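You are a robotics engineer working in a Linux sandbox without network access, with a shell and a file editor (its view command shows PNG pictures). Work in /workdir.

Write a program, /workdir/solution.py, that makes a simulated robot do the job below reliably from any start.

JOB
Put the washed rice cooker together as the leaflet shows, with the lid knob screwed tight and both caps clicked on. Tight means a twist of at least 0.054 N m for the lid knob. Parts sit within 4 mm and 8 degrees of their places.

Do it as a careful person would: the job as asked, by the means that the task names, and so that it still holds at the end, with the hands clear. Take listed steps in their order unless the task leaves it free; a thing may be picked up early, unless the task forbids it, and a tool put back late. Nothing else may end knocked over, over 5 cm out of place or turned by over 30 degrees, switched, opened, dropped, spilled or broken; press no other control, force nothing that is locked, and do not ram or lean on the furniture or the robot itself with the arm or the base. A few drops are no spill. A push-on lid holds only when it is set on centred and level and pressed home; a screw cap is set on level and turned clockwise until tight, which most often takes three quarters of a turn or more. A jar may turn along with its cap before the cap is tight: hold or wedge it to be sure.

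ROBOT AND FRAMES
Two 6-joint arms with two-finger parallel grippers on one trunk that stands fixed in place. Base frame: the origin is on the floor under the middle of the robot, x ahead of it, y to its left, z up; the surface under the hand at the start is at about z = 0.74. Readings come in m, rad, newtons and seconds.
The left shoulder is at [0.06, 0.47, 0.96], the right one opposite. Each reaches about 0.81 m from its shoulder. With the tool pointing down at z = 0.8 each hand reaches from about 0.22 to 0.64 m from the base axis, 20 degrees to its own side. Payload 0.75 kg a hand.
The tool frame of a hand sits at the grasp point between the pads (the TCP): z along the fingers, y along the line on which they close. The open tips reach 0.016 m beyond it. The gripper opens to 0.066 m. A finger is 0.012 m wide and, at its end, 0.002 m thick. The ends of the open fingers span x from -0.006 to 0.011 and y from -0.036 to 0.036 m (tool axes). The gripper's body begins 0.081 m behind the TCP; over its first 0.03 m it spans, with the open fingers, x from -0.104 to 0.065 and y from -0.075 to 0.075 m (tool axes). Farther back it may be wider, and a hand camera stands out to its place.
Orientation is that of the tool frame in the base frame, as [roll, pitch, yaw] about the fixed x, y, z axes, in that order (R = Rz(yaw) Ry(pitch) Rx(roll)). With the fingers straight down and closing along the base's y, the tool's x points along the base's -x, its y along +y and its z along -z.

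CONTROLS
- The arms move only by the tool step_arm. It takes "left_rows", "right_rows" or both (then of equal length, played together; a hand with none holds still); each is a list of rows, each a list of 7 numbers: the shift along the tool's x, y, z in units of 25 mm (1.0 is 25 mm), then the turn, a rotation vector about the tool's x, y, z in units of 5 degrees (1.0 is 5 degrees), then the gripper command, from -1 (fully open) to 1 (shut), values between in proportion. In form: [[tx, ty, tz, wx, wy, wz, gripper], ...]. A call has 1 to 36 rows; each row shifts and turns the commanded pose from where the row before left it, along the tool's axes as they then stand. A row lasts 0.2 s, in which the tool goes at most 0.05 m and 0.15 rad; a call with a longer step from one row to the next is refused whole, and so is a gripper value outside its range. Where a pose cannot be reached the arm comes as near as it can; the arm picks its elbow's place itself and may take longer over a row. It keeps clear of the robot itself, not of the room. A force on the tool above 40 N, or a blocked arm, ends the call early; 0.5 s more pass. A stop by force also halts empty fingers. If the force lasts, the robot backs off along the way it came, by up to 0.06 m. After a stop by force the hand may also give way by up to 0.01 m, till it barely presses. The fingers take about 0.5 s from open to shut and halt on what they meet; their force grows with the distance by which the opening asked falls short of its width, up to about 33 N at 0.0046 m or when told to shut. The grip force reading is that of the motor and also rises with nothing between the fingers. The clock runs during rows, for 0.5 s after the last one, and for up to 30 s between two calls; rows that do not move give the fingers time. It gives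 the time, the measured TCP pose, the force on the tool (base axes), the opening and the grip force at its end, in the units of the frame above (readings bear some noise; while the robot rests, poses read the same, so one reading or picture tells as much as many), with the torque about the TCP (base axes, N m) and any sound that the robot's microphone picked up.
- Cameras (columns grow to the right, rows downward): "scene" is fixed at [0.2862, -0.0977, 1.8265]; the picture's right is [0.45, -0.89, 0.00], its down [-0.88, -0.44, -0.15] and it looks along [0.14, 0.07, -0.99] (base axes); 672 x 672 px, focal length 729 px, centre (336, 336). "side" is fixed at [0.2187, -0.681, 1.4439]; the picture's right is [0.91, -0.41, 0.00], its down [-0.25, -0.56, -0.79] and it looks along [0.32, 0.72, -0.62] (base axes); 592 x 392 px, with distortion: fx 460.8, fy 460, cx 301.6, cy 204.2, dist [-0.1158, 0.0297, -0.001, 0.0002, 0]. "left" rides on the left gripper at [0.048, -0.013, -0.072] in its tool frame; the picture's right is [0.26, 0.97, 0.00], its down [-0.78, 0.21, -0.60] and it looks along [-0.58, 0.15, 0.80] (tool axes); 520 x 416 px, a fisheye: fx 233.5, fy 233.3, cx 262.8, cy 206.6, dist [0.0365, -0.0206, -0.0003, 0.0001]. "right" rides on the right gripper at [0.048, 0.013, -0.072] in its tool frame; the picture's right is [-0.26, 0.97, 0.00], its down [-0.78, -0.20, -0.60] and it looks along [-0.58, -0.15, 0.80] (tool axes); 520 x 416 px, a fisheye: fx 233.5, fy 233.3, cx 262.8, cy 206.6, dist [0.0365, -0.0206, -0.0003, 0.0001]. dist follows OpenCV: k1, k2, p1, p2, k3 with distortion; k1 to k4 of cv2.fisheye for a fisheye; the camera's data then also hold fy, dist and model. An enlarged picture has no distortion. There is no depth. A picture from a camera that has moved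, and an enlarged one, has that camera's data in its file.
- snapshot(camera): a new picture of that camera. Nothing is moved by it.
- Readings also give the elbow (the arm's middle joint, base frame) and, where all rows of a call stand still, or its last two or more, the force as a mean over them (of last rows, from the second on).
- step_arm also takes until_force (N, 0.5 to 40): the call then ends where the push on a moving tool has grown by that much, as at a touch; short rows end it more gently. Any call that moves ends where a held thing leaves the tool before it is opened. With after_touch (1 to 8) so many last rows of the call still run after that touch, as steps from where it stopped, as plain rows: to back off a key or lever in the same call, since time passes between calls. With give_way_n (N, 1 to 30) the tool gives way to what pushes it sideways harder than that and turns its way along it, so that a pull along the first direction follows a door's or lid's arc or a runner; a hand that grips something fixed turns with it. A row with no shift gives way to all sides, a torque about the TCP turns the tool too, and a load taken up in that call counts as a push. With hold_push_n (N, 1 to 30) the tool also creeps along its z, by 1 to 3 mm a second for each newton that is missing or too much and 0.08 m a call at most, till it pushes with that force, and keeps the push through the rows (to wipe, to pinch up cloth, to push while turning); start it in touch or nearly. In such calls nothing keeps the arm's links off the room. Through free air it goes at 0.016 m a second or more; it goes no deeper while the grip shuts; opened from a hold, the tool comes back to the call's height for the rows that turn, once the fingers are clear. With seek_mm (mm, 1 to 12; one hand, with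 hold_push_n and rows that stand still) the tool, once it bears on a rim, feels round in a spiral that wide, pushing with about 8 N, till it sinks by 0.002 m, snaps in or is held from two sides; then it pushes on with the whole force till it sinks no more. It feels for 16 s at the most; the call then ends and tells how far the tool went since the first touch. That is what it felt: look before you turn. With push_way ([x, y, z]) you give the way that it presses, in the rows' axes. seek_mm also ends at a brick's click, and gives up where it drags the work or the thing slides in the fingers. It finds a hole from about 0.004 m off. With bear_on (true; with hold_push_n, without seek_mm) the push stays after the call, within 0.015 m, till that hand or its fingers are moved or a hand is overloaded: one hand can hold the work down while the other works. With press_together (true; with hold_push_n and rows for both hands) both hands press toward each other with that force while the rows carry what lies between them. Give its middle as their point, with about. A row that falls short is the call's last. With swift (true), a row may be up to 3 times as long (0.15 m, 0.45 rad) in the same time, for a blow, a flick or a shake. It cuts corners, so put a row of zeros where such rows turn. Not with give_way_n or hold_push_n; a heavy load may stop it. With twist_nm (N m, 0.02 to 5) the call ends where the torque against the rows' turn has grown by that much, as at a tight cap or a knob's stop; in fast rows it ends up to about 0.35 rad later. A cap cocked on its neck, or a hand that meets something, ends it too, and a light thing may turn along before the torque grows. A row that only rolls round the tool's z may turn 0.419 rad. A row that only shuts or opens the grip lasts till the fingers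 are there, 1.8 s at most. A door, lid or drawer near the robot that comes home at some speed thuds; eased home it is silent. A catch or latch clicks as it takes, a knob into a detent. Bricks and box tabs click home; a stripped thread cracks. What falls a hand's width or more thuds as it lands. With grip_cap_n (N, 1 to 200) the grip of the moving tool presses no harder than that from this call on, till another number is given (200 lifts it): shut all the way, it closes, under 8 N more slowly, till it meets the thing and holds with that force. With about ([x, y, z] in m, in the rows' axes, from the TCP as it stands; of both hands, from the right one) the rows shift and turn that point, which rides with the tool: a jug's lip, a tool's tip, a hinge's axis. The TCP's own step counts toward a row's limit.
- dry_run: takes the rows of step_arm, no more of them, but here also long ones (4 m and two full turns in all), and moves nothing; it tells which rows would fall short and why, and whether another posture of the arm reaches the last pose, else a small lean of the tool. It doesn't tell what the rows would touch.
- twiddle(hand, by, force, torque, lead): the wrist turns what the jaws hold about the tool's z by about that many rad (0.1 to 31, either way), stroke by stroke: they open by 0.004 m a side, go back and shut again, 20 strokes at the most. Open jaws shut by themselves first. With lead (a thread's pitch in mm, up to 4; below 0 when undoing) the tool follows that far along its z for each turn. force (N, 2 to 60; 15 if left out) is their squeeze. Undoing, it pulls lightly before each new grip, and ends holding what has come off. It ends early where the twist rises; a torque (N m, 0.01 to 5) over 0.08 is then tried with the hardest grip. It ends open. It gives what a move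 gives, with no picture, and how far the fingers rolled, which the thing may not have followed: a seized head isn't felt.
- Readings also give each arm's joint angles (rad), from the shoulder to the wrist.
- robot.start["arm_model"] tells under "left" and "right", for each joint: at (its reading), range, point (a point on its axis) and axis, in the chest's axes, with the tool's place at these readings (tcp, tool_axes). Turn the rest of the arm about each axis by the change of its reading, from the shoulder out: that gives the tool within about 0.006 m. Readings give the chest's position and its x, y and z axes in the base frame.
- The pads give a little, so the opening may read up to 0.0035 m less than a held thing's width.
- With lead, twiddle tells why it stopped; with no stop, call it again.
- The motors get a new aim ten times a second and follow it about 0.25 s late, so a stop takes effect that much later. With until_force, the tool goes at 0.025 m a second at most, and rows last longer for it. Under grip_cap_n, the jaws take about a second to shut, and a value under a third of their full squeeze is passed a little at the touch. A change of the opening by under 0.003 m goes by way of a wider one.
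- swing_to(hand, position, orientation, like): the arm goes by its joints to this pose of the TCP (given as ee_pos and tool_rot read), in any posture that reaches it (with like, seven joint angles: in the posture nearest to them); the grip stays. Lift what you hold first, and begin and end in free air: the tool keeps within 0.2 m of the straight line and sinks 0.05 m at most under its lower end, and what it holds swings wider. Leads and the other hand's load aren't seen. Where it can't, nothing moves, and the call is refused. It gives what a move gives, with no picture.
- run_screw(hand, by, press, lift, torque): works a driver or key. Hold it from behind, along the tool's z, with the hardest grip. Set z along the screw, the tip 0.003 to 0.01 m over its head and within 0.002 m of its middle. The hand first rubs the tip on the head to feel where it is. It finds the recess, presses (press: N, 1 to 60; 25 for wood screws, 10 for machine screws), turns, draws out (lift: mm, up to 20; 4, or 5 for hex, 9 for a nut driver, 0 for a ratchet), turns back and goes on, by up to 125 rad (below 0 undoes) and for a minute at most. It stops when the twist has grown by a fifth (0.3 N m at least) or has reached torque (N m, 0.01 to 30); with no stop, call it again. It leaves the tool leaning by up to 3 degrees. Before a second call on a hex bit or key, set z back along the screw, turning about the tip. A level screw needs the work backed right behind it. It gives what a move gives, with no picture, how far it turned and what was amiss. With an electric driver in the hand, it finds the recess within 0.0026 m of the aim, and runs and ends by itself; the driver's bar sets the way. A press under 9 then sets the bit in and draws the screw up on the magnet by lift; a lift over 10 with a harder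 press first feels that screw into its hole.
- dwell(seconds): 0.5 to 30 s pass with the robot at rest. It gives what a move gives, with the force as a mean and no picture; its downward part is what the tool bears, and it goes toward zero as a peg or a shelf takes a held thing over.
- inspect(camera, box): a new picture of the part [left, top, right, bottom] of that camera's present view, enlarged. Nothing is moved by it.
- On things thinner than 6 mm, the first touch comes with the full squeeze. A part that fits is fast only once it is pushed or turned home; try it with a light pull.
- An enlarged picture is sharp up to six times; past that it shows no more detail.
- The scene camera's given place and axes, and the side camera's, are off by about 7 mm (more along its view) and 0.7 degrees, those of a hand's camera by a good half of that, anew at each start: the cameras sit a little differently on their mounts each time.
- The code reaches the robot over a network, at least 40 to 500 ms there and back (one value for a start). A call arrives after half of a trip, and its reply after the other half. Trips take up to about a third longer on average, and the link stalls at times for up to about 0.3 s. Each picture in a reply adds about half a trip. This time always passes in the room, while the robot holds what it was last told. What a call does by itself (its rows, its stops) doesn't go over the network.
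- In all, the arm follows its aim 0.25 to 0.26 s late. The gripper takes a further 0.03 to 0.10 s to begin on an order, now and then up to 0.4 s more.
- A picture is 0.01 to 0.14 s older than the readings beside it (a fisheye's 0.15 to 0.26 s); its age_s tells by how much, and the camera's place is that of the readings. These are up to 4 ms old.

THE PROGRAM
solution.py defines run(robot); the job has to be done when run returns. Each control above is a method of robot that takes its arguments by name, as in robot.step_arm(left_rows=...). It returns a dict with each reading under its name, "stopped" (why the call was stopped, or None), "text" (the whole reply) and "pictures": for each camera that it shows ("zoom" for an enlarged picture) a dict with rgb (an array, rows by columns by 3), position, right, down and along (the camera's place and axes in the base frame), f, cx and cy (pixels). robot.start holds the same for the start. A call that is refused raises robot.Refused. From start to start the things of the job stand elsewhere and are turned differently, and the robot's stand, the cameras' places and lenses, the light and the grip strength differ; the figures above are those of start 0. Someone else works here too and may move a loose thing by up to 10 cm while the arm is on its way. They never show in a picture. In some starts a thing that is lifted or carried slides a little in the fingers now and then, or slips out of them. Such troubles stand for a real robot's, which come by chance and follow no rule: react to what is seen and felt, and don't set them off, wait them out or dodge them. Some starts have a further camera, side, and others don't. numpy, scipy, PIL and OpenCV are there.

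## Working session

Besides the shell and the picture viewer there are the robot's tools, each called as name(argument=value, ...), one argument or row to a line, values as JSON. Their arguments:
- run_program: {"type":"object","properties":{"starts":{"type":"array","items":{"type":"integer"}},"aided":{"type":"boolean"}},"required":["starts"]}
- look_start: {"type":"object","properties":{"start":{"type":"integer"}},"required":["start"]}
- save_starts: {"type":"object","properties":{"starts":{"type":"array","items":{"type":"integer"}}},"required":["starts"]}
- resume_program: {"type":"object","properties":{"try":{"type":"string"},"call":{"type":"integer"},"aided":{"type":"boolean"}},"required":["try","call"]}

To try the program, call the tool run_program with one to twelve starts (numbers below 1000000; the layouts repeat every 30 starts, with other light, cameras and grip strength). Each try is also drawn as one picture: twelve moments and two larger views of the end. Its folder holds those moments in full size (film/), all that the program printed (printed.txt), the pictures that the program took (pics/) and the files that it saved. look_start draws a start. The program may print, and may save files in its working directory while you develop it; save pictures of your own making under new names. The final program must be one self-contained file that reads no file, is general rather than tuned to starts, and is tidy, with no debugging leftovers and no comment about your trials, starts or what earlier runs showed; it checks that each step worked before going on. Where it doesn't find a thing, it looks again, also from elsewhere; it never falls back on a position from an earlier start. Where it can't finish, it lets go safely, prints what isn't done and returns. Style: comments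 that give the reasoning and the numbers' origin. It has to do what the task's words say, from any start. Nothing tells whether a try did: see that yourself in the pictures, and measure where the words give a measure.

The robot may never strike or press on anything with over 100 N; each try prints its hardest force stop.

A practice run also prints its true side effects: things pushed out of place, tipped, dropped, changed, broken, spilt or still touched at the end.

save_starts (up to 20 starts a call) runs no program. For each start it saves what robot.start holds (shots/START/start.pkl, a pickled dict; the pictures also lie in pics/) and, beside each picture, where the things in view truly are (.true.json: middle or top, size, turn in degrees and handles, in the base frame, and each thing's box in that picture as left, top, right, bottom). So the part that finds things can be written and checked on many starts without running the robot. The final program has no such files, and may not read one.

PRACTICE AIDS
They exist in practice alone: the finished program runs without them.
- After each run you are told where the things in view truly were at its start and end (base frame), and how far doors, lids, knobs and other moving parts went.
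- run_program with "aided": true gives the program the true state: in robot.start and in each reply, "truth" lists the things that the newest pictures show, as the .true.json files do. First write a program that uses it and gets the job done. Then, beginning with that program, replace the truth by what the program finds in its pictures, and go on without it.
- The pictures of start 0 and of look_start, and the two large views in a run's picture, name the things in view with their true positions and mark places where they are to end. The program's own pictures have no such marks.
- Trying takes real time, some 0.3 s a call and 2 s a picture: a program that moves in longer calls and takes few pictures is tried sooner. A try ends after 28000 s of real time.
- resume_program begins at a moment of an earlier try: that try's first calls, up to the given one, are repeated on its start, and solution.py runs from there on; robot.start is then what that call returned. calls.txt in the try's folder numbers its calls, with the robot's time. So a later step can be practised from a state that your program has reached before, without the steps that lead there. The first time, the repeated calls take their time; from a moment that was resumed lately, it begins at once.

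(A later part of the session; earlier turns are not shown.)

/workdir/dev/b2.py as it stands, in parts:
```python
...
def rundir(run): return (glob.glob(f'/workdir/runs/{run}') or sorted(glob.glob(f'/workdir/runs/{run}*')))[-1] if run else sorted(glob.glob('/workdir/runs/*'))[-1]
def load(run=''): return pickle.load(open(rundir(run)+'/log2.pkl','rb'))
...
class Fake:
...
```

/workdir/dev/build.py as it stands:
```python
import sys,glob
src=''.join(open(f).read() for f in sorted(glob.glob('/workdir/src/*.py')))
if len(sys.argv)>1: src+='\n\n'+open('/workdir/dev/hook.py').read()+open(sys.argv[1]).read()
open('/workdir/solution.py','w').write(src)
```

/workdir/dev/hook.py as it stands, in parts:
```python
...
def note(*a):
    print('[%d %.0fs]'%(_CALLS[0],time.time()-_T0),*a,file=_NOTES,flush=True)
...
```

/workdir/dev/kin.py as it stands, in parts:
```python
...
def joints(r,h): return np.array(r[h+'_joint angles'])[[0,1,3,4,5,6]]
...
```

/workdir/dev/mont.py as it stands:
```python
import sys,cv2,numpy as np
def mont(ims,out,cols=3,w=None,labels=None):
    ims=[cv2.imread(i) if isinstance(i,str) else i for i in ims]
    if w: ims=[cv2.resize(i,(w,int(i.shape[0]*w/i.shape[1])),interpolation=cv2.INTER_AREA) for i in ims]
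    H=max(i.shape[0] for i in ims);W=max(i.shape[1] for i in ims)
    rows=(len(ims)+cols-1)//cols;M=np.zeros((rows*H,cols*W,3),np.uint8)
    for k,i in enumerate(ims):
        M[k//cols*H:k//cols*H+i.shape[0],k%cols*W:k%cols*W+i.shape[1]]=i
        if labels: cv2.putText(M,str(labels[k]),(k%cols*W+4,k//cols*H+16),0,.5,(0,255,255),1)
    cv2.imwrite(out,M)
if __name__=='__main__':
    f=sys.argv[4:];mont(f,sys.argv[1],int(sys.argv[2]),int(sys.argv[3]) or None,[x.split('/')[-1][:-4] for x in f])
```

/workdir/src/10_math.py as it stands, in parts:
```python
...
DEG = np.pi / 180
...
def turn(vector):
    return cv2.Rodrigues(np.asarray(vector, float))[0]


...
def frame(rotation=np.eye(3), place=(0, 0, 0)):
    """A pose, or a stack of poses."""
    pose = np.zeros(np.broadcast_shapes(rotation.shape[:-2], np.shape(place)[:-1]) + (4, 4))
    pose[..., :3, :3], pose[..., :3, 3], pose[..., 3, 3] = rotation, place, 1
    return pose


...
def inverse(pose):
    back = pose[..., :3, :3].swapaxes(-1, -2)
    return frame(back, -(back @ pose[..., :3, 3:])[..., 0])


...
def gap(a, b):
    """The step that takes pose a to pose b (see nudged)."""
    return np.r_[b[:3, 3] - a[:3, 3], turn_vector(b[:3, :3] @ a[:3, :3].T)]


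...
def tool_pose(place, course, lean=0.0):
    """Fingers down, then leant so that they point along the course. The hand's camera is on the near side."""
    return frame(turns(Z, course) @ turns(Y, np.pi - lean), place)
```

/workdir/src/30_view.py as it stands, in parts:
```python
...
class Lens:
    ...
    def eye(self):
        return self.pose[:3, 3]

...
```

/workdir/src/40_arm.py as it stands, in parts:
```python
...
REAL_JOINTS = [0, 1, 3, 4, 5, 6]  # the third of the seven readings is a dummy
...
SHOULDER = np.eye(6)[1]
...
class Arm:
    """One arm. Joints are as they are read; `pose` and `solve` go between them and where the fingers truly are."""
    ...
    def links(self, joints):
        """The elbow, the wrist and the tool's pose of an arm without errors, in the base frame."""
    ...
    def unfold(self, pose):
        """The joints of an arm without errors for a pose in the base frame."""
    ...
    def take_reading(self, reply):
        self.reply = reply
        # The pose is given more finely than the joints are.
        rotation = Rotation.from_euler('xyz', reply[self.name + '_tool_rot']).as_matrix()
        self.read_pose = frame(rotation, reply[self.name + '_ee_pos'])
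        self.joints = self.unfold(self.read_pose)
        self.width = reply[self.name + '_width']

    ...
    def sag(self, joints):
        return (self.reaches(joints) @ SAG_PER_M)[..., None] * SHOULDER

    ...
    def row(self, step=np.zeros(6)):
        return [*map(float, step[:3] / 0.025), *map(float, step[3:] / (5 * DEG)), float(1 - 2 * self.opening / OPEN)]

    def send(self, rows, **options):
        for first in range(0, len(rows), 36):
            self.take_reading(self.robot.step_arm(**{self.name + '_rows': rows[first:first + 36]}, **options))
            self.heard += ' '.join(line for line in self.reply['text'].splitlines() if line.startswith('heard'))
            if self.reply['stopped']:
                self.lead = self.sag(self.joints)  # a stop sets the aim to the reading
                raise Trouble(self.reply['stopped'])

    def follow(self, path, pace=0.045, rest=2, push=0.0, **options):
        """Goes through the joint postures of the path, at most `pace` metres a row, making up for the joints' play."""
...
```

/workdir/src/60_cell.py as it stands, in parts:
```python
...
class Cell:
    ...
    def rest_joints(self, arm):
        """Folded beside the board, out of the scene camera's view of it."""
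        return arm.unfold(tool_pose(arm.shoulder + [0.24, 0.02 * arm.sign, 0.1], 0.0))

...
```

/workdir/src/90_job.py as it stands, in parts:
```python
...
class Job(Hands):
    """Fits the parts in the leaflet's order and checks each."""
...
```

```bash
cd /workdir && cat > dev/tau.py <<'E'
exec(open('/workdir/dev/b2.py').read())
def jac(a,q):
    P=a.links(q+np.vstack([np.zeros(6),1e-5*np.eye(6)]))[2]
    return np.column_stack([gap(P[0],p) for p in P[1:]])/1e-5
def taus(run,h='left'):
    a=Arm(Fake(pickle.load(open(rundir(run)+'/start.pkl','rb'))),h);C=a.read_pose.copy();out=[]
    for e in load(run):
        if e['kind']!='step_arm' or h+'_rows' not in e['args']: continue
        for r in e['args'][h+'_rows']: C=C@frame(turn(np.array(r[3:6])*5*DEG),np.array(r[:3])*.025)
        r=e['reply'];a.take_reading(r)
        W=np.r_[r.get(h+'_mean force',r[h+'_contact_force']),r[h+'_ft_torque']]
        out.append(dict(n=e['n'],q=a.joints.copy(),raw=np.array(r[h+'_joint angles'])[REAL_JOINTS],c=a.unfold(C),tau=jac(a,a.joints).T@W,C=C,mean=h+'_mean force' in r))
    return out
if __name__=='__main__':
    O=taus(sys.argv[1]);o0=O[2]
    f=lambda v,s='%5.0f':''.join(s%x for x in v)
    for o in O[int(sys.argv[2]):int(sys.argv[3])]: print('%3d'%o['n'],f((o['c']-o0['c'])*1e3,'%4.0f'),'|',f((o['raw']-o0['raw'])*1e3,'%4.0f'),'|',f(o['tau'],'%6.2f'),o['mean'])
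E
python3 dev/tau.py 029_start2 1 85
```

```text
  3    0   0   0   0   0   0 |    0   0   0  -1   0   0 |   0.13  1.33  2.92 -0.12  2.46 -0.06 True
  4    0   0   0   0   0   0 |    0   0   0   0   0   0 |   0.09  1.26  2.81 -0.09  2.36 -0.05 True
  5    0   0   0   0   0   0 |    0   2  -2   0   0   0 |   0.31  1.02  2.58 -0.09  2.25 -0.05 True
  6    0   0   0   0   0   0 |    0   2  -2   0   0   0 |   0.09  0.95  2.55 -0.10  2.20 -0.05 True
  7    0   0   0   0   0   0 |    0   2  -4   0   0   0 |   0.20  1.01  2.37 -0.06  2.02 -0.06 True
  8   -0   0   3  -0   0   0 |    0   2  12   0 -19   0 |  -0.04 -1.73 -2.04 -0.03 -1.21 -0.05 True
  9   -0   0   5  -0   0   0 |    0   2  17   2 -19   0 |  -0.10 -1.65 -2.28 -0.01 -1.49 -0.03 True
 10   -0   0   8  -0   0   0 |    2   2  17  -1  -9   2 |  -0.03  0.64  1.53 -0.05  1.19 -0.02 True
 11   -0   1  11  -0   1   0 |    2   2  17  -1 -10   2 |  -0.24 -1.52 -1.66 -0.01 -0.93 -0.01 True
 12   -0   1  14  -0   1   0 |    2   2  22  -1 -17   2 |   0.00 -1.50 -1.96  0.00 -1.19 -0.03 True
 13   -0   1  16  -0   1   0 |    2   2  40  -1 -28   2 |  -0.04 -1.71 -2.46  0.04 -1.59 -0.01 True
 14   -0   1  19  -0   1   0 |    2   2  47  -3 -28   2 |  -0.39 -1.51 -2.36 -0.01 -1.63 -0.01 True
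 15   -0   1  22  -0   1   0 |    2   2  47   0 -24   2 |   0.28  0.14  0.06 -0.00 -0.08 -0.04 True
 16   -0   1  19  -0   1   0 |    2   2  47   0 -19   2 |   0.31  1.72  2.45 -0.09  1.60 -0.07 True
 17   -0   1  16  -0   1   0 |    2   2  45   0 -23   2 |  -0.03  0.24 -0.01  0.06 -0.03  0.05 True
 18   -0   1  14  -0   1   0 |    2   2  40  -1 -21   2 |   0.15  2.08  2.94 -0.02  1.93  0.03 True
 19   -0   1  11  -0   1   0 |    2   2  33  -3 -17   2 |   0.01  1.92  2.98 -0.04  2.04  0.02 True
 20   -0   0   8  -0   0   0 |    2   2  28   0 -16   2 |   0.03  1.56  2.62 -0.13  1.89 -0.04 True
 21   -0   0   5  -0   0   0 |    2   2  24   0 -12   2 |   0.36  1.80  2.88  0.08  2.08  0.07 True
 22   -0   0   3  -0   0   0 |    2   2  21   0 -12   2 |  -0.00  1.71  2.72 -0.12  2.04 -0.03 True
 23   -0   0   0   0  -0  -0 |    2   2  22   2 -26   2 |  -0.37 -1.13 -1.68 -0.01 -1.11  0.03 True
 24    0  -0  -3   0  -0  -0 |    2   2  22   0 -23   2 |  -0.02  1.70  2.51 -0.03  1.69  0.03 True
 25    0  -0  -5   0  -0  -0 |    2   4   8   0 -14   2 |   0.14  1.80  2.86 -0.02  2.04 -0.00 True
 26    0  -0  -8   0  -0  -0 |    2   4   7  -1 -14   2 |  -0.00  0.59  0.92  0.05  0.72  0.06 True
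 27    0  -1 -11   0  -1  -0 |    2   4   0   4 -10   2 |   0.36  1.61  2.63  0.02  2.02  0.02 True
 28    0  -1 -14   0  -1  -0 |    2   4  -7   4  -9   2 |   0.40  2.05  3.21  0.05  2.33  0.04 True
 29    0  -1 -16   0  -1  -0 |    2   4  -7   4 -14   0 |  -0.00 -0.28 -0.46  0.06 -0.33  0.05 True
 30    0  -1 -14   0  -1  -0 |    2   4   1   2 -21   0 |  -0.08 -1.53 -2.27  0.03 -1.55  0.03 True
 31    0  -1 -11   0  -1  -0 |    2   4   3   2 -21   0 |  -0.27 -0.79 -0.87  0.02 -0.57  0.04 True
 32    0  -0  -8   0  -0  -0 |    2   4   3   2 -21   0 |  -0.21 -1.27 -1.79  0.02 -1.20  0.03 True
 33    0  -0  -5   0  -0  -0 |    2   4  21   2 -30   0 |  -0.47 -1.06 -1.79 -0.00 -1.37  0.05 True
 34    0  -0  -3   0  -0  -0 |    2   4  21   0 -19   0 |  -0.00  0.60  0.95  0.02  0.61  0.02 True
 35   -0   0  -0   0   0  -0 |    2   4  21   0 -21   0 |  -0.11 -1.00 -1.26  0.03 -0.74 -0.01 True
 36   -0   0   3  -0   0   0 |    2   2  29   0 -28   0 |  -0.06 -1.56 -2.58  0.04 -1.79 -0.01 True
 37   -0   0   5  -0   0   0 |    2   4  21   0 -16   0 |   0.21  1.65  2.68  0.04  1.90  0.04 True
 38   -0   0   8  -0   0   0 |    2   4  22   0 -19   0 |  -0.01 -1.23 -1.81  0.06 -1.20 -0.01 True
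 39   -0   1  11  -0   1   0 |    2   2  33   0 -26   0 |  -0.05 -1.76 -2.45  0.09 -1.57  0.05 True
 40   -0   1  11  -0   4   0 |    0   4  33   0 -21   0 |  -0.02  0.27  0.61  0.02  0.41  0.03 True
 41   -0   1  11  -0   7   0 |    0   4  33   0 -21   0 |  -0.12  0.88  1.24 -0.04  0.79  0.01 True
 42   -0   1  11  -0  10   0 |    2   2  33  -1 -21   0 |   0.05 -0.94 -1.52  0.05 -1.11 -0.00 True
 43   -0   1  11  -0  13   0 |    2   2  34  -1 -21   0 |   0.09 -0.70 -1.13  0.11 -0.83  0.03 True
 44   -0   1  11  -0  16   0 |    2   4  31  -3  -5   0 |  -0.10  1.18  1.95 -0.06  1.34 -0.01 True
 45   -0   1  11  -0  19   0 |    2   4  33  -5  -5   2 |  -0.39 -1.10 -1.59 -0.02 -1.03  0.01 True
 46   -0   1  11  -0  16   0 |    2   4  33  -5  -5   2 |  -0.30  0.62  0.92 -0.06  0.58  0.02 True
 47   -0   1  11  -0  13   0 |    2   4  33  -1  -5   2 |   0.24  1.28  2.11 -0.05  1.53 -0.03 True
 48   -0   1  11  -0  10   0 |    2   4  31  -1  -5   2 |   0.28  1.48  2.48 -0.04  1.76 -0.02 True
 49   -0   1  11  -0   7   0 |    2   4  14  -1   5   2 |   0.45  1.10  2.36  0.08  1.94  0.04 True
 50   -0   1  11  -0   4   0 |    2   4  19  -1  -9   2 |  -0.37 -1.30 -1.71  0.01 -1.08  0.03 True
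 51   -0   1  11  -0   1   0 |    2   4  19  -1  -9   2 |  -0.27 -0.31 -0.09 -0.02  0.02  0.05 True
 52   -0   1  11  -0  -2   0 |    2   4  19  -3 -17   2 |  -0.13 -1.20 -1.51  0.04 -0.95  0.02 True
 53   -0   1  11  -0  -5   0 |    2   4  19  -3 -17   2 |  -0.08  0.10  0.46  0.03  0.37  0.04 True
 54   -0   1  11  -0  -8   0 |    2   4  31   2 -31   2 |  -0.11 -0.95 -1.36 -0.04 -0.90  0.00 True
 55   -0   1  11  -0 -11   0 |    2   4  31   2 -31   2 |   0.23  0.05  0.03 -0.01 -0.03 -0.04 True
 56   -0   1  11  -0  -8   0 |    2   4  29   2 -31   2 |   0.12  0.82  1.15  0.00  0.75 -0.00 True
 57   -0   1  11  -0  -5   0 |    2   4  29   2 -24   2 |   0.21  0.99  1.47  0.02  0.98 -0.01 True
 58   -0   1  11  -0  -2   0 |    2   4  29   2 -24   2 |  -0.01  0.20  0.14  0.04  0.10  0.03 True
 59   -0   1  11  -0   1   0 |    2   4  26   2 -16   2 |   0.24  1.45  2.57  0.02  1.88 -0.01 True
 60   -0   1  11  -0   4   0 |    2   4  24   2 -16   2 |   0.02 -0.39 -0.50  0.06 -0.27  0.04 True
 61   -0   1  11  -0   7   0 |    2   4  24   2 -14   2 |   0.11  0.78  1.31  0.04  0.88  0.06 True
 62    1   1  11  -0   7   0 |    2   4  24   0 -14   2 |   0.13  0.02  0.52  0.07  0.46  0.04 True
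 63    2   1  11  -0   7   0 |    2   4  26   0 -14   2 |  -0.25 -1.42 -2.19  0.04 -1.51  0.03 True
 64    3   1  11  -0   7   0 |    2   4  26  -1 -14   2 |  -0.38 -1.26 -2.07  0.03 -1.46  0.03 True
 65    4   1  11  -0   7   0 |    4   4  28  -3 -14   6 |  -0.62 -1.52 -2.30 -0.06 -1.55  0.01 True
 66    5   1  11  -0   7   0 |    4   4  28  -3 -16  -1 |  -0.28 -0.11 -0.24 -0.10 -0.14 -0.03 True
 67    6   1  11  -0   7   0 |    6   4  29  -3 -16  -1 |  -0.24 -0.65 -1.07 -0.10 -0.69 -0.03 True
 68    7   1  11  -0   7   0 |    6   4  33  -3 -19  -1 |  -0.40 -1.41 -2.24 -0.02 -1.54  0.01 True
 69    8   1  11  -0   7   0 |    9   4  33  -3 -19  -1 |  -0.19  1.33  1.86 -0.09  1.18  0.01 True
 70    7   1  11  -0   7   0 |    9   4  31  -3 -19  -1 |   0.17  0.96  1.30  0.02  0.87  0.00 True
 71    6   1  11  -0   7   0 |    9   4  31  -3 -19  -1 |  -0.02  0.47  0.65 -0.02  0.42  0.01 True
 72    5   1  11  -0   7   0 |    9   4  24   2  -7  -1 |   0.07  0.52  0.92 -0.07  0.69 -0.04 True
 73    4   1  11  -0   7   0 |    7   4  24   4  -7  -1 |   0.52  1.12  2.12  0.00  1.59 -0.01 True
 74    3   1  11  -0   7   0 |    6   4  24   5  -7  -5 |   0.37  0.03  0.25  0.04  0.32  0.00 True
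 75    2   1  11  -0   7   0 |    6   4  24   7  -7  -5 |   0.25  0.65  1.36 -0.02  1.07  0.00 True
 76    1   1  11  -0   7   0 |    4   5  22   7  -7  -5 |   0.46  1.25  2.19  0.01  1.61 -0.00 True
 77   -0   1  11  -0   7   0 |    2   5  22   9  -7  -7 |   0.51  1.28  2.44 -0.03  1.83 -0.06 True
 78   -1   1  11  -0   7   0 |    2   5  21   9  -7  -7 |   0.45  1.20  2.15  0.02  1.57  0.02 True
 79   -2   1  11  -0   7   0 |    0   5  21   2  -7  -1 |   0.09 -0.43 -0.34  0.07 -0.15  0.02 True
 80   -3   1  11  -0   7   0 |    0   5  21   2  -7  -1 |   0.38 -0.34 -0.40  0.11 -0.23  0.02 True
 81   -4   1  11  -0   7   0 |   -1   5  21   2  -7  -1 |   0.26  0.23  0.38  0.02  0.24 -0.05 True
 82   -3   1  11  -0   7   0 |   -1   5  21   2  -7  -1 |   0.15  0.79  0.96  0.00  0.56 -0.00 True
 83   -2   1  11  -0   7   0 |   -1   5  21   2  -7  -1 |   0.19  0.31  0.63  0.04  0.45  0.02 True
 84   -1   1  11  -0   7   0 |   -1   5  21   2  -3   0 |   0.26  1.35  2.10  0.05  1.46  0.03 True
 85   -0   1  11  -0   7   0 |   -1   5  19   2  -3   0 |  -0.14  1.43  2.13 -0.05  1.43  0.04 True
 86    1   1  11  -0   7   0 |   -1   5  22   2  -9  -5 |   0.02 -0.44 -0.56 -0.02 -0.28 -0.02 True
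```

```bash
cd /workdir && cat > exp/e14.py <<'E'
def experiment(robot):
    c=Job(robot);a=c.arms[0]
    for b in c.arms: b.follow([c.rest_joints(b)])
    q0=a.unfold(tool_pose(np.array([0.68,0.47,0.98]),0.0,0.7));note(q0*1e3)
    a.follow([q0-0.03*SHOULDER,q0]);ref=a.read_pose.copy()
    def step(d,rest=2):
        R=ref[:3,:3].T;d=np.array(d)*1e-3;a.send([a.row(np.r_[R@d[:3],R@d[3:]])]+[a.row()]*rest)
    for k in range(4): step([0]*6)
    for k in range(8): step([0,1e-3,0,0,0,0])
    for k in range(12): step([0,2*(-1)**k,0,0,0,0])
    for k in range(12): step([2*(-1)**k,0,0,0,0,0])
    for k in range(30): step([0.15,0,0,0,0,0])
    for k in range(30): step([-0.15,0,0,0,0,0])
    for k in range(30): step([0,0,0,0,1,0])
    for k in range(30): step([0,0,0,0,-1,0])
E
python3 dev/build.py exp/e14.py
```

```text
(no output)
```

run_program(
  starts=[2],
  aided=true,
)

```text
start 2: the program ran to its end; ended at 192 s after 159 calls; force stops 0; side effects: none; picture: runs/031_start2/film.png
truly, at the start (base frame, m): inner pot middle [0.586, 0.279, 0.789], turned -90.0 degrees; steam basket middle [0.419, 0.279, 0.768], turned -90.0 degrees; cooker lid middle [0.542, -0.163, 0.769], turned -35.0 degrees; drip cup middle [0.413, -0.013, 0.769], turned -124.0 degrees; paddle holder middle [0.392, -0.063, 0.771], turned -93.0 degrees; rice paddle middle [0.406, -0.222, 0.824], turned -90.0 degrees; lid knob middle [0.324, -0.158, 0.757], turned 102.0 degrees; vent cap middle [0.414, -0.189, 0.757], turned -32.0 degrees; switch cap middle [0.356, 0.08, 0.757], turned 114.0 degrees; walnut board middle [0.501, 0.054, 0.761], turned -90.0 degrees; rice cooker middle [0.551, 0.065, 0.802], turned -90.0 degrees; tamari flask middle [0.366, -0.355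, 0.756], turned -87.0 degrees; mirin flask middle [0.441, -0.355, 0.756], turned -94.0 degrees
truly, at the end (base frame, m): inner pot middle [0.586, 0.279, 0.789], turned -90.0 degrees; steam basket middle [0.419, 0.279, 0.768], turned -90.0 degrees; cooker lid middle [0.542, -0.163, 0.769], turned -35.0 degrees; drip cup middle [0.413, -0.013, 0.769], turned -124.0 degrees; paddle holder middle [0.392, -0.063, 0.771], turned -93.0 degrees; rice paddle middle [0.406, -0.222, 0.824], turned -90.0 degrees; lid knob middle [0.324, -0.158, 0.757], turned 102.0 degrees; vent cap middle [0.414, -0.189, 0.757], turned -32.0 degrees; switch cap middle [0.356, 0.08, 0.757], turned 114.0 degrees; blue napkin middle [0.644, 0.504, 0.761], its own corners [[0.591, 0.618, 0.741], [0.635, 0.514, 0.741], [0.685, 0.408, 0.741], [0.689, 0.56, 0.742]], 21% lying open; yellow shaker middle [0.711, 0.339, 0.766], turned -90.0 degrees; white cruet middle [0.716, 0.269, 0.778], turned -50.0 degrees; tamari flask middle [0.366, -0.355, 0.756], turned -87.0 degrees; brown carton left bottom flap middle [0.386, -0.525, 0.748], turned to 0.0 degrees (shut 90.0, open 0.0); dinner tray middle [0.444, 0.534, 0.749], turned -90.0 degrees; brown carton front bottom flap middle [0.382, -0.555, 0.742], turned to 0.0 degrees (shut 90.0, open 0.0)
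truly, parts that move: brown carton left bottom flap turns from 90 (shut) to 0 (open) degrees: 0 at the start, 0 to 0 on the way, 0 at the end; brown carton front bottom flap turns from 90 (shut) to 0 (open) degrees: 0 at the start, 0 to 0 on the way, 0 at the end; brown carton left wall turns from 90 (shut) to 0 (open) degrees: 2 at the start, 2 to 2 on the way, 2 at the end
```

```bash
cd /workdir && head -1 runs/031_start2/notes.txt; python3 - <<'E' | pr -3 -t -w 180 -l 200 | expand
import sys
sys.argv=['x']
exec(open('/workdir/dev/tau.py').read().split("if __name__")[0])
O=taus('031_start2');o0=O[2];f=lambda v,s='%5.0f':''.join(s%x for x in v)
for o in O[1:]: print('%3d'%o['n'],f((o['c']-o0['c'])[[1,2,4]]*1e3,'%4.0f'),'|',f((o['raw']-o0['raw'])[[0,1,2,4]]*1e3,'%4.0f'),'|',f(o['tau'][[0,1,2]],'%5.1f'))
E
```

```text
[2 5s] [  -0.   505.  1269.5   -0.   667.1   -0. ]
  3    0   0   0 |    0  -2   2   0 |   0.2  0.8  2.7        56    9 -16   6 |   -7   8 -10   0 |  -0.1  0.2  1.0       108    4 -11  16 |   -7  14 -10  14 |  -0.1 -0.1 -0.5
  4    0   0   0 |    0   0   0   0 |   0.1  0.7  2.6        57   10 -17   7 |   -7   8 -10   2 |   0.1  0.6  1.8       109    5 -12  18 |   -7  14 -10  12 |  -0.3 -0.2 -0.5
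  5    0   0   0 |   -2   0   0   0 |   0.2  0.4  2.1        58   10 -18   7 |   -7   8 -12   3 |  -0.1  0.8  2.3       110    5 -13  19 |   -5  14 -10  12 |  -0.3 -0.0 -0.4
  6    0   0   0 |   -2   0  -1   0 |   0.2  0.2  1.8        59   11 -19   8 |   -7   8 -14   3 |  -0.3  0.8  2.6       111    6 -15  21 |   -5  14 -12  21 |   0.2  1.1  2.1
  7    0   0   0 |   -2   0  -1   0 |   0.2  0.2  1.6        60   12 -20   8 |   -7  10 -14   3 |   0.0  0.7  2.4       112    6 -16  23 |   -7  14 -14  21 |   0.3  1.1  2.0
  8   -0  -0  -0 |   -2   0  -3   0 |   0.2  0.0  1.4        61   12 -20   8 |   -7  10 -15   3 |  -0.2  0.6  2.0       113    7 -17  25 |   -7  14 -15  21 |   0.1  0.8  1.6
  9   -0  -0  -0 |   -2   0  -3   0 |   0.1 -0.0  1.3        62   13 -21   9 |   -7  10 -15   3 |   0.2  0.3  1.6       114    7 -18  26 |   -7  14 -15  21 |   0.1  0.2  0.4
 10   -0  -0  -0 |   -2   1  -3   0 |   0.2 -0.0  1.1        63   13 -22   9 |   -7  10 -17   3 |   0.1  0.1  1.3       115    8 -20  28 |   -7  14 -15  24 |   0.2  1.0  2.0
 11   -0  -0  -0 |   -2   1  -5   0 |   0.2 -0.2  0.9        64   14 -23  10 |   -7  10 -17   3 |   0.3  0.6  1.9       116    8 -21  30 |   -7  14 -17  24 |   0.2  1.1  2.4
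 12   -0  -0  -0 |   -2   1  -5   0 |   0.0 -0.1  0.9        65   14 -24  10 |   -7  10 -19   3 |   0.1  0.4  1.7       117    8 -22  32 |   -7  14 -19  31 |   0.1  0.9  2.1
 13   -0  -0  -0 |   -2   1  -5   0 |   0.1 -0.2  0.8        66   15 -25  10 |   -7  12 -19   5 |  -0.0  0.4  1.6       118    9 -23  33 |   -7  14 -21  33 |  -0.4  0.5  1.3
 14   -0  -0  -0 |   -2   1  -5   0 |   0.1 -0.1  0.8        67   15 -26  11 |   -7  12 -21   5 |   0.2  1.0  2.9       119    9 -25  35 |   -7  14 -22  33 |  -0.1  0.3  1.1
 15   -0  -0  -0 |   -2   1  -5   0 |   0.2 -0.1  0.7        68   16 -27  11 |   -7  12 -21   5 |   0.2  0.4  1.8       120   10 -26  37 |   -7  15 -22  33 |  -0.0  0.4  1.1
 16   -0  -0  -0 |   -3   3  -5   0 |   0.3 -0.1  0.5        69   17 -28  11 |   -7  14 -24   7 |  -0.0  1.0  2.7       121   10 -27  39 |   -7  15 -24  33 |  -0.3  0.2  0.8
 17   -0  -0  -0 |   -3   3  -7   0 |   0.3  0.0  0.9        70   16 -27  11 |   -7  14 -24   9 |  -0.1  0.1  1.6       122   11 -28  40 |   -7  15 -24  33 |  -0.1  0.9  2.7
 18   -0  -0  -0 |   -5   3  -5   0 |   0.3 -0.6 -0.4        71   15 -26  11 |   -7  14 -24   9 |  -0.2 -0.3  0.6       123   11 -30  42 |   -7  15 -26  33 |  -0.1  0.4  1.1
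 19   -0  -0  -0 |   -5   3  -5   0 |   0.1 -0.7 -0.4        72   15 -25  10 |   -7  14 -24   7 |   0.1 -0.2  0.5       124   12 -31  44 |   -7  15 -26  35 |  -0.3  0.5  1.1
 20   -0  -0  -0 |   -5   3  -5  -2 |   0.2 -0.9 -0.9        73   14 -24  10 |   -7  14 -26   7 |  -0.1 -0.2  0.5       125   12 -32  46 |   -7  15 -31  47 |  -0.2  1.1  2.7
 21   -0  -0  -0 |   -5   3  -5  -2 |  -0.2 -0.6 -0.6        74   14 -23  10 |   -7  15 -24   7 |  -0.3 -0.4  0.1       126   13 -33  47 |   -7  15 -33  47 |  -0.3  0.8  2.3
 22   -0  -0  -0 |   -5   3  -5  -2 |   0.3 -0.8 -0.9        75   13 -22   9 |   -7  15 -24   7 |   0.2 -0.3  0.4       127   13 -35  49 |   -7  15 -33  47 |  -0.1  0.9  2.3
 23   -0  -0  -0 |   -5   3  -3  -2 |  -0.2 -0.4 -0.4        76   13 -21   9 |   -7  15 -26   7 |  -0.1 -0.5  0.3       128   14 -36  51 |   -7  15 -35  49 |  -0.2  1.0  2.7
 24   -0  -0  -0 |   -5   3  -3  -2 |   0.3 -0.6 -0.7        77   12 -20   8 |   -7  15 -26   7 |  -0.0 -0.4  0.3       129   14 -37  53 |   -7  15 -36  49 |  -0.4  0.8  2.2
 25   -0  -0  -0 |   -5   3  -3  -2 |  -0.0 -0.2 -0.0        78   12 -20   8 |   -7  15 -24   7 |  -0.1 -1.1 -1.6       130   14 -36  51 |   -7  17 -36  49 |  -0.0  0.5  1.7
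 26   -0  -0  -0 |   -8   3  -3  -2 |   0.2 -0.5 -0.5        79   11 -19   8 |   -7  15 -24   7 |  -0.0 -1.3 -1.7       131   13 -35  49 |   -7  17 -36  49 |  -0.4  0.6  1.7
 27   -0  -0  -0 |   -8   3  -3  -2 |  -0.1  0.1  0.8        80   10 -18   7 |   -5  15 -22   5 |   0.1 -1.0 -1.4       132   13 -33  47 |   -7  17 -38  49 |  -0.1  0.4  1.5
 28    7 -12   5 |   -8   5 -12   5 |  -0.2  0.9  2.5        81   10 -17   7 |   -5  15 -22   5 |   0.0 -1.1 -1.3       133   12 -32  46 |   -7  17 -38  49 |  -0.2  0.2  1.2
 29   -0  -0  -0 |   -8   5 -12   5 |  -0.1 -0.8 -1.0        82    9 -16   6 |   -5  15 -22   5 |  -0.0 -0.6 -0.9       134   12 -31  44 |   -5  17 -38  49 |  -0.1  0.3  0.8
 30    7 -12   5 |   -8   5 -12   5 |  -0.1 -0.1  0.7        83    9 -15   6 |   -5  15 -21   5 |  -0.0 -0.7 -0.6       135   11 -30  42 |   -5  17 -40  49 |  -0.1 -0.0  0.6
 31   -0  -0  -0 |   -8   5 -10   3 |  -0.4 -1.2 -1.8        84    8 -14   6 |   -5  15 -21   5 |  -0.0 -0.0  0.0       136   11 -28  40 |   -5  17 -40  49 |  -0.2  0.1  0.4
 32    7 -12   5 |   -8   5 -10   3 |  -0.1 -0.0  1.0        85    8 -13   5 |   -5  15 -21   5 |   0.2 -0.1  0.0       137   10 -27  39 |   -5  17 -38  42 |  -0.1 -0.6 -0.6
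 33   -0  -0  -0 |   -7   5  -7   0 |   0.2 -1.4 -2.0        86    7 -12   5 |   -7  15 -21   5 |  -0.1 -0.9 -1.5       138   10 -26  37 |   -5  17 -38  40 |   0.1 -1.3 -1.9
 34    7 -12   5 |   -7   5  -7   0 |  -0.2  0.2  1.0        87    7 -11   5 |   -7  15 -19   5 |   0.2 -0.7 -1.3       139    9 -25  35 |   -5  17 -36  40 |   0.2 -1.0 -1.4
 35   -0  -0  -0 |   -7   5  -7   0 |   0.0 -0.5 -0.4        88    6 -10   4 |   -7  15 -15   3 |  -0.1 -1.0 -2.0       140    9 -23  33 |   -5  17 -36  40 |   0.1 -1.0 -1.5
 36    7 -12   5 |   -8   5  -7   0 |   0.0  0.4  1.5        89    5  -9   4 |   -7  15 -15   3 |  -0.2 -1.0 -1.9       141    8 -22  32 |   -5  17 -36  40 |  -0.0 -0.8 -1.4
 37   -0  -0  -0 |   -8   5  -7   0 |   0.2 -0.1  0.7        90    5  -8   3 |   -7  15 -14   3 |  -0.0 -0.9 -1.8       142    8 -21  30 |   -5  17 -35  40 |  -0.1 -0.8 -1.2
 38    7 -12   5 |   -8   7  -8   0 |  -0.0  0.6  2.5        91    4  -7   3 |   -7  15 -14   2 |  -0.1 -0.6 -1.3       143    8 -20  28 |   -5  17 -35  40 |   0.1 -0.2 -0.3
 39   -0  -0  -0 |   -7   7  -8   0 |  -0.1 -0.6 -0.6        92    4  -6   3 |   -7  15 -12   2 |  -0.3 -0.1 -0.7       144    7 -18  26 |   -5  17 -33  33 |   0.3 -1.1 -2.0
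 40    1  -1   0 |   -7   7  -8   0 |  -0.2 -0.7 -0.9        93    3  -6   2 |   -7  15 -12   2 |   0.2  0.0 -0.3       145    7 -17  25 |   -5  17 -31  33 |   0.2 -1.1 -1.9
 41    1  -2   1 |   -7   7  -8   0 |  -0.0 -0.8 -1.0        94    3  -5   2 |   -7  15 -12   2 |   0.2 -0.5 -1.2       146    6 -16  23 |   -5  17 -31  33 |   0.1 -0.8 -1.8
 42    2  -3   1 |   -7   7  -8   0 |   0.0  0.1  0.8        95    2  -4   2 |   -7  15 -12   2 |  -0.1 -0.6 -1.4       147    6 -15  21 |   -5  17 -29  33 |   0.3 -1.0 -1.7
 43    2  -4   2 |   -7   7  -8   0 |   0.1 -0.4 -0.0        96    2  -3   1 |   -7  15 -10   2 |   0.1 -0.8 -1.8       148    5 -13  19 |   -5  17 -29  31 |   0.1 -0.9 -1.8
 44    3  -5   2 |   -7   7  -8  -2 |  -0.2 -0.5 -0.2        97    1  -2   1 |   -7  15 -10   2 |   0.1 -0.7 -1.6       149    5 -12  18 |   -5  17 -28  31 |   0.4 -1.0 -1.7
 45    3  -6   2 |   -7   7  -7  -2 |  -0.2 -1.0 -1.3        98    1  -1   0 |   -7  15 -10   2 |   0.3 -0.4 -1.4       150    4 -11  16 |   -5  17 -28  31 |  -0.2 -0.8 -1.5
 46    4  -6   3 |   -7   7  -7  -2 |   0.0 -0.9 -1.4        99   -0  -0  -0 |   -7  15  -8   2 |   0.2 -0.5 -1.3       151    4 -10  14 |   -5  17 -22  19 |  -0.1 -0.7 -1.7
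 47    4  -7   3 |   -7   7  -7  -2 |  -0.1  0.4  1.0       100    0  -1   2 |   -7  15  -8   0 |   0.3 -0.4 -1.1       152    3  -9  12 |   -5  17 -21  19 |   0.1 -0.6 -1.4
 48    5  -8   3 |   -7   7  -7  -2 |  -0.2  0.2  0.8       101    1  -2   4 |   -7  15  -8   0 |  -0.1 -0.4 -1.3       153    3  -7  11 |   -5  17 -21  19 |   0.2 -0.5 -1.3
 49    5  -9   4 |   -7   7  -7  -2 |  -0.1  0.4  1.5       102    1  -4   5 |   -7  15  -7   0 |   0.2 -0.0 -0.5       154    2  -6   9 |   -5  17 -21  19 |   0.1 -0.5 -1.4
 50    6 -10   4 |   -7   8  -8   0 |  -0.1  0.2  1.1       103    2  -5   7 |   -7  14  -7   0 |   0.1 -0.0 -0.5       155    2  -5   7 |   -5  17 -19  19 |  -0.1 -0.7 -1.6
 51    7 -11   5 |   -7   8  -8   0 |  -0.0  0.1  0.8       104    2  -6   9 |   -7  14  -7   0 |   0.3  0.3  0.0       156    1  -4   5 |   -5  17 -19  19 |   0.1 -0.1 -0.3
 52    7 -12   5 |   -7   8  -8   0 |  -0.2  0.2  0.8       105    3  -7  11 |   -7  14  -8  12 |  -0.0  1.3  2.4       157    1  -2   4 |   -5  17 -19  19 |   0.1  0.1 -0.1
 53    8 -13   5 |   -7   8  -8   0 |  -0.1 -0.1  0.5       106    3  -9  12 |   -7  14 -10  14 |  -0.2  1.1  1.9       158    0  -1   2 |   -5  17 -10   2 |   0.2 -0.9 -2.1
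 54    8 -14   6 |   -7   8  -8   0 |  -0.2  0.3  1.2       107    4 -10  14 |   -7  14 -10  14 |  -0.2  0.9  1.5       159   -0  -0  -0 |   -5  17  -8   2 |   0.0  0.0 -0.7
 55    9 -15   6 |   -7   8 -10   0 |  -0.1 -0.1  0.7
```

```bash
cd /workdir && cat > exp/e14.py <<'E'
def experiment(robot):
    c=Job(robot);a=c.arms[0]
    for b in c.arms: b.follow([c.rest_joints(b)])
    for q0 in (np.array([0.7,0.72,0.75,0.1,0.9,0.2]),):
        a.follow([q0-0.03*SHOULDER,q0]);aim=a.joints+a.lead
        def step(d,rest=2):
            nonlocal aim
            P=a.links(np.array([aim,aim+d-0.012*SHOULDER,aim+d])-a.sag(aim))[2]
            a.send([a.row(gap(np.eye(4),inverse(p)@q)) for p,q in zip(P,P[1:])]+[a.row()]*rest);aim=aim+d
        for k in range(6): step(np.zeros(6))
        for j,d,ns in ((2,3e-3,(8,14,10)),(4,2e-3,(10,16,10)),(0,1e-3,(8,12,8)),(5,2e-3,(8,12,8))):
            for s,n in zip((1,-1,1),ns):
                for k in range(n): step(np.eye(6)[j]*d*s)
E
python3 dev/build.py exp/e14.py
```

```text
(no output)
```

run_program(
  starts=[2],
  aided=true,
)

```text
start 2: the program ran to its end; ended at 188 s after 133 calls; force stops 0; side effects: none; picture: runs/032_start2/film.png
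truly, at the start (base frame, m): inner pot middle [0.586, 0.279, 0.789], turned -90.0 degrees; steam basket middle [0.419, 0.279, 0.768], turned -90.0 degrees; cooker lid middle [0.542, -0.163, 0.769], turned -35.0 degrees; drip cup middle [0.413, -0.013, 0.769], turned -124.0 degrees; paddle holder middle [0.392, -0.063, 0.771], turned -93.0 degrees; rice paddle middle [0.406, -0.222, 0.824], turned -90.0 degrees; lid knob middle [0.324, -0.158, 0.757], turned 102.0 degrees; vent cap middle [0.414, -0.189, 0.757], turned -32.0 degrees; switch cap middle [0.356, 0.08, 0.757], turned 114.0 degrees; walnut board middle [0.501, 0.054, 0.761], turned -90.0 degrees; rice cooker middle [0.551, 0.065, 0.802], turned -90.0 degrees; tamari flask middle [0.366, -0.355, 0.756], turned -87.0 degrees; mirin flask middle [0.441, -0.355, 0.756], turned -94.0 degrees
truly, at the end (base frame, m): inner pot middle [0.586, 0.279, 0.789], turned -90.0 degrees; steam basket middle [0.419, 0.279, 0.768], turned -90.0 degrees; cooker lid middle [0.542, -0.163, 0.769], turned -35.0 degrees; drip cup middle [0.413, -0.013, 0.769], turned -124.0 degrees; paddle holder middle [0.392, -0.063, 0.771], turned -93.0 degrees; rice paddle middle [0.406, -0.222, 0.824], turned -90.0 degrees; lid knob middle [0.324, -0.158, 0.757], turned 102.0 degrees; vent cap middle [0.414, -0.189, 0.757], turned -32.0 degrees; switch cap middle [0.356, 0.08, 0.757], turned 114.0 degrees; rice cooker middle [0.551, 0.065, 0.802], turned -90.0 degrees; walnut board middle [0.501, 0.054, 0.761], turned -90.0 degrees; tamari flask middle [0.366, -0.355, 0.756], turned -87.0 degrees; brown carton left bottom flap middle [0.386, -0.525, 0.748], turned to 0.0 degrees (shut 90.0, open 0.0); brown carton front bottom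 flap middle [0.382, -0.555, 0.742], turned to 0.0 degrees (shut 90.0, open 0.0); green teacup middle [0.724, 0.189, 0.773], turned -90.0 degrees; mirin flask middle [0.441, -0.355, 0.756], turned -94.0 degrees
truly, parts that move: brown carton left bottom flap turns from 90 (shut) to 0 (open) degrees: 0 at the start, 0 to 0 on the way, 0 at the end; brown carton front bottom flap turns from 90 (shut) to 0 (open) degrees: 0 at the start, 0 to 0 on the way, 0 at the end; brown carton left wall turns from 90 (shut) to 0 (open) degrees: 2 at the start, 2 to 2 on the way, 2 at the end
```

```bash
cd /workdir && cat > /tmp/t.py <<'E'
import sys
run=sys.argv[1];sys.argv=['x']
exec(open('/workdir/dev/tau.py').read().split("if __name__")[0])
O=taus(run);o0=O[2];f=lambda v,s='%5.0f':''.join(s%x for x in v)
for o in O[1:]: print('%3d'%o['n'],f((o['c']-o0['c'])[[0,2,4,5]]*1e3,'%4.0f'),'|',f((o['raw']-o0['raw'])*1e3,'%4.0f'),'|',f(o['tau'][[0,2]],'%5.1f'))
E
python3 /tmp/t.py 032_start2 | pr -3 -t -w 190 -l 200 | expand
```

```text
  3    0   0  -0   0 |    0   0   2  -5   5   0 |   0.1  2.8    47   -0  11  12   0 |    0  -3  49  -2  -9  -6 |  -0.3 -1.7    91    2  11   8   0 |    6  -7  51  -4 -14  -2 |   0.4  1.7
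  4    0   0   0   0 |    0   0   0   0   0   0 |  -0.1 -0.6    48   -0  11  14   0 |    0  -5  49  -9  -7  -2 |  -0.4 -0.0    92    1  11   8   0 |    4  -7  47  -4 -12  -6 |   0.1  2.4
  5    0  -0   0   0 |    0   4  -2  -2   2   0 |   0.3  2.8    49   -0  11  16   0 |    2  -5  42  -9  -2   1 |   0.0  2.5    93   -0  11   8   0 |    4  -7  45  -4 -12  -4 |   0.3 -1.5
  6   -0  -0   0  -0 |    0   4   7  -4  -7   0 |  -0.2 -0.1    50   -0  11  18   0 |    2  -3  38  -7   2   1 |   0.3 -0.5    94   -1  11   8   0 |    2  -7  42  -4  -9  -4 |   0.2 -0.8
  7   -0  -0   0  -0 |    0   4  12  -5 -11   0 |  -0.2 -1.9    51   -0  11  20   0 |    2  -3  38  -7   3   1 |   0.2  1.3    95   -2  11   8   0 |    2  -7  44  -4 -12   0 |   0.2 -0.2
  8   -0  -0   0  -0 |    0   4  28  -4 -12   0 |  -0.1  0.2    52   -0  11  18   0 |    2  -3  38  -9  -4   1 |  -0.3 -1.8    96   -3  11   8   0 |   -1  -7  59  -2 -21  -6 |  -0.0 -2.3
  9   -0  -0   0  -0 |    0   4  28  -7 -18   1 |  -0.2 -2.1    53   -0  11  16   0 |    2  -3  38  -7  -2   1 |  -0.1 -1.4    97   -4  11   8   0 |   -3  -7  56  -2 -21  -7 |   0.4 -1.2
 10   -0   3   0   0 |    0   4  26  -5  -7   1 |  -0.1  2.5    54   -0  11  14   0 |    2  -5  49  -7 -14   1 |  -0.2 -2.1    98   -3  11   8   0 |   -3  -7  54  -2 -12  -7 |  -0.2  2.3
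 11   -0   6   0   0 |    0   2  25  -7  -9   1 |  -0.4 -1.7    55   -0  11  12   0 |    2  -5  49  -9 -12   1 |  -0.4 -1.0    99   -2  11   8   0 |   -3  -7  54  -7 -16  -6 |  -0.4 -1.4
 12   -0   8   0   0 |    0   2  40  -2 -21   1 |  -0.1 -2.4    56   -0  11  10   0 |    2  -5  38 -12  -4   1 |   0.1  2.7   100   -1  11   8   0 |   -1  -7  51  -5 -14  -6 |   0.2  2.5
 13   -0  11   0   0 |    0   2  47  -4 -23   1 |  -0.3 -2.5    57   -0  11   8   0 |    2  -5  38  -5  -4   1 |   0.5  1.7   101   -0  11   8   0 |   -1  -7  45  -7 -12  -4 |  -0.0 -0.0
 14   -0  14   0   0 |    0   2  73  -4 -39  -4 |  -0.0 -2.4    58   -0  11   6   0 |    2  -5  37  -7 -11   1 |  -0.2 -1.4   102    1  11   8   0 |   -1  -7  58  -2 -25  -4 |   0.0 -2.4
 15   -0  17   1   0 |    0   0  70   1 -26  -6 |   0.4  1.1    59   -0  11   4   0 |    2  -3  30  -7  -2   1 |   0.3  2.2   103    2  11   8   0 |   -1  -7  56  -7 -16  -2 |  -0.2  0.1
 16   -0  20   1   0 |    0   0  65   1 -21  -6 |   0.1  0.3    60   -0  11   2   0 |    2  -3  30  -7 -12   0 |   0.0 -0.6   104    3  11   8   0 |    0  -7  59  -7 -18  -2 |  -0.3  0.4
 17   -0  22   1   0 |    0   0  63   1 -18  -6 |   0.3  1.8    61   -0  11   0   0 |    2  -3  30  -7 -11   0 |  -0.1 -1.2   105    4  11   8   0 |    0  -7  44  -4  -5  -4 |   0.2  2.4
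 18   -0  20   1   0 |    0   0  58   0 -18  -6 |   0.0  0.6    62   -0  11  -2   0 |    2  -3  35  -9 -18   0 |  -0.1 -0.3   106    4  11   8   2 |    4  -8  61  -7 -25  -2 |  -0.4 -2.4
 19   -0  17   1   0 |    0   0  56   3 -19  -6 |   0.2  1.7    63   -0  11  -4   0 |    2  -3  45  -7 -23   0 |  -0.1  0.0   107    4  11   8   4 |    4  -8  65  -4 -28   0 |  -0.1 -1.9
 20   -0  14   0   0 |    0   0  49   3 -16  -6 |   0.0  2.2    64   -0  11  -6   0 |    2  -3  49  -7 -26   0 |  -0.3 -1.4   108    4  11   8   6 |    4  -8  70  -4 -32   0 |  -0.0 -2.2
 21   -0  11   0   0 |    0   0  49   1 -18  -6 |   0.1  1.2    65   -0  11  -8   0 |    2  -5  58  -7 -32   0 |   0.1 -1.5   109    4  11   8   8 |    4  -8  66  -4 -33   0 |  -0.4 -1.4
 22   -0   8   0   0 |    0   0  45   0 -18  -6 |   0.1  2.5    66   -0  11 -10   0 |    2  -5  54  -7 -28   0 |   0.2  2.1   110    4  11   8  10 |    4  -8  63  -4 -26   0 |  -0.2 -0.8
 23   -0   6   0   0 |    0   0  42  -2 -16  -6 |  -0.3  0.1    67   -0  11 -12   0 |    2  -5  58  -7 -37   0 |   0.2 -1.4   111    4  11   8  12 |    4  -8  61  -7 -23  14 |  -0.4  1.4
 24   -0   3   0   0 |    0   0  33  -2 -12  -6 |   0.3  2.6    68   -0  11 -10   0 |    2  -5  56  -5 -32   0 |   0.1  0.0   112    4  11   8  14 |    6  -8  61 -11 -19  14 |   0.1  1.9
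 25   -0  -0   0  -0 |    0   0  37   5 -18  -6 |   0.1 -1.9    69   -0  11  -8   0 |    2  -5  40  -9 -28   0 |  -0.3 -1.6   113    4  11   8  16 |    6  -8  66  -9 -28  14 |  -0.1 -0.4
 26    0  -3  -0  -0 |    0  -1  37   5 -18  -6 |   0.3 -2.0    70   -0  11  -6   0 |    2  -5  44 -11 -26   0 |  -0.3 -1.0   114    4  11   8  14 |    6  -8  66 -11 -26  14 |  -0.0 -1.5
 27    0  -6  -0  -0 |    0  -1  33   5 -16  -6 |   0.3  2.0    71   -0  11  -4   0 |    2  -5  45  -7 -21   0 |  -0.1  0.1   115    4  11   8  12 |    4  -8  63   0 -21   1 |   0.6  2.6
 28    0  -8  -0  -0 |    0  -1  21   5 -14  -6 |  -0.1 -1.1    72   -0  11  -2   0 |    2  -5  45  -9 -19   0 |   0.1  0.1   116    4  11   8  10 |    4  -8  47   0 -12   1 |   0.3  2.9
 29    0 -11  -0  -0 |    0  -1  18   5 -16  -6 |  -0.1 -0.7    73   -0  11   0   0 |    2  -5  52  -7 -26   0 |  -0.2 -0.7   117    4  11   8   8 |    4  -8  49   0 -18   1 |  -0.1 -0.8
 30    0 -14  -0  -0 |    0  -1  18   5 -12  -6 |   0.1  1.2    74   -0  11   2   0 |    2  -5  54  -9 -23   0 |  -0.0 -0.3   118    4  11   8   6 |    4  -8  58  -2 -18   1 |  -0.1  1.8
 31    0 -17  -1  -0 |    0  -1  18   3 -14  -6 |   0.1  0.0    75   -0  11   4   0 |    2  -5  45  -7 -12   0 |   0.2  2.6   119    4  11   8   4 |    4  -8  56  -4 -18   1 |   0.0  1.3
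 32    0 -14  -0  -0 |    0  -1  16   3 -12  -6 |   0.1  1.8    76   -0  11   6   0 |    2  -5  42  -7  -9   0 |   0.2  0.7   120    4  11   8   2 |    4  -8  58  -5 -26   1 |  -0.3 -2.1
 33    0 -11  -0  -0 |    0  -1  21   3 -16  -6 |  -0.0  0.7    77   -0  11   8   0 |    2  -5  51  -9 -16   0 |  -0.1 -2.2   121    4  11   8   0 |    4  -8  59  -7 -26  -4 |  -0.2 -1.5
 34    0  -8  -0  -0 |    0  -1  21   3 -16  -6 |  -0.3 -0.6    78    1  11   8   0 |    4  -5  58 -11 -21   1 |  -0.1 -1.9   122    4  11   8  -2 |    4  -8  54  -7 -26  -4 |  -0.2 -1.8
 35    0  -6  -0  -0 |    0  -1  30   3 -19  -7 |   0.2  0.9    79    2  11   8   0 |    4  -7  59 -11 -23   1 |  -0.4 -1.9   123    4  11   8  -4 |    4  -8  54  -5 -19  -9 |  -0.1 -1.5
 36    0  -3  -0  -0 |    0  -1  30   3 -14  -7 |   0.2  1.7    80    3  11   8   0 |    4  -7  56 -11 -21   1 |  -0.2 -1.6   124    4  11   8  -6 |    6  -8  54 -11 -23  -6 |  -0.2  1.0
 37   -0  -0   0  -0 |    0  -3  28   3 -18  -7 |   0.3 -0.5    81    4  11   8   0 |    4  -7  56  -4 -14  -4 |   0.1  1.1   125    4  11   8  -8 |    6  -8  56 -11 -26  -6 |  -0.2 -2.1
 38   -0   3   0   0 |    0  -3  31   3 -16  -7 |  -0.2 -1.5    82    5  11   8   0 |    6  -7  52  -7 -19  -2 |  -0.2 -1.3   126    4  11   8  -6 |    6  -8  54 -11 -21  -6 |   0.0  1.2
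 39   -0   6   0   0 |    0  -3  35   3 -18  -7 |  -0.3 -2.4    83    6  11   8   0 |    6  -7  52  -9 -11   0 |  -0.2  0.5   127    4  11   8  -4 |    6  -8  38 -11 -16  -6 |  -0.3 -1.7
 40   -0   8   0   0 |    0  -3  35   3 -14  -7 |  -0.1 -0.6    84    7  11   8   0 |    6  -7  44   1 -11  -6 |   0.1  1.2   128    4  11   8  -2 |    6  -8  51  -5 -18  -6 |   0.3 -0.1
 41   -0  11   0   0 |    0  -3  42   3 -18  -7 |  -0.3 -1.8    85    8  11   8   0 |    7  -7  44  -5 -12  -4 |  -0.6 -1.0   129    4  11   8   0 |    6  -8  51  -5 -21  -6 |  -0.0 -0.7
 42   -0  11   2   0 |    0  -3  54   1 -19  -7 |  -0.4 -1.8    86    7  11   8   0 |    7  -7  49  -5 -11  -2 |  -0.0  0.2   130    4  11   8   2 |    6  -8  49   1 -21  -7 |   0.0 -0.7
 43   -0  11   4   0 |    0  -3  54  -2 -19  -7 |  -0.1 -0.6    87    6  11   8   0 |    7  -7  49  -7 -12  -2 |   0.2  1.9   131    4  11   8   4 |    6  -8  47  -7 -12   1 |   0.1  2.6
 44   -0  11   6   0 |    0  -3  47  -4  -9  -6 |  -0.1  1.5    88    5  11   8   0 |    7  -7  49  -4 -14  -4 |  -0.0 -0.5   132    4  11   8   6 |    6  -8  54  -4 -18   1 |  -0.1 -0.3
 45   -0  11   8   0 |    0  -3  47  -5  -9  -6 |   0.1  1.1    89    4  11   8   0 |    7  -7  51  -4 -19  -4 |   0.1 -1.5   133    4  11   8   8 |    6  -8  59  -5 -25   1 |  -0.0 -2.2
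 46   -0  11  10   0 |    0  -3  45  -2  -5  -6 |  -0.0 -0.2    90    3  11   8   0 |    7  -7  51 -11 -16   1 |  -0.0 -1.5
```

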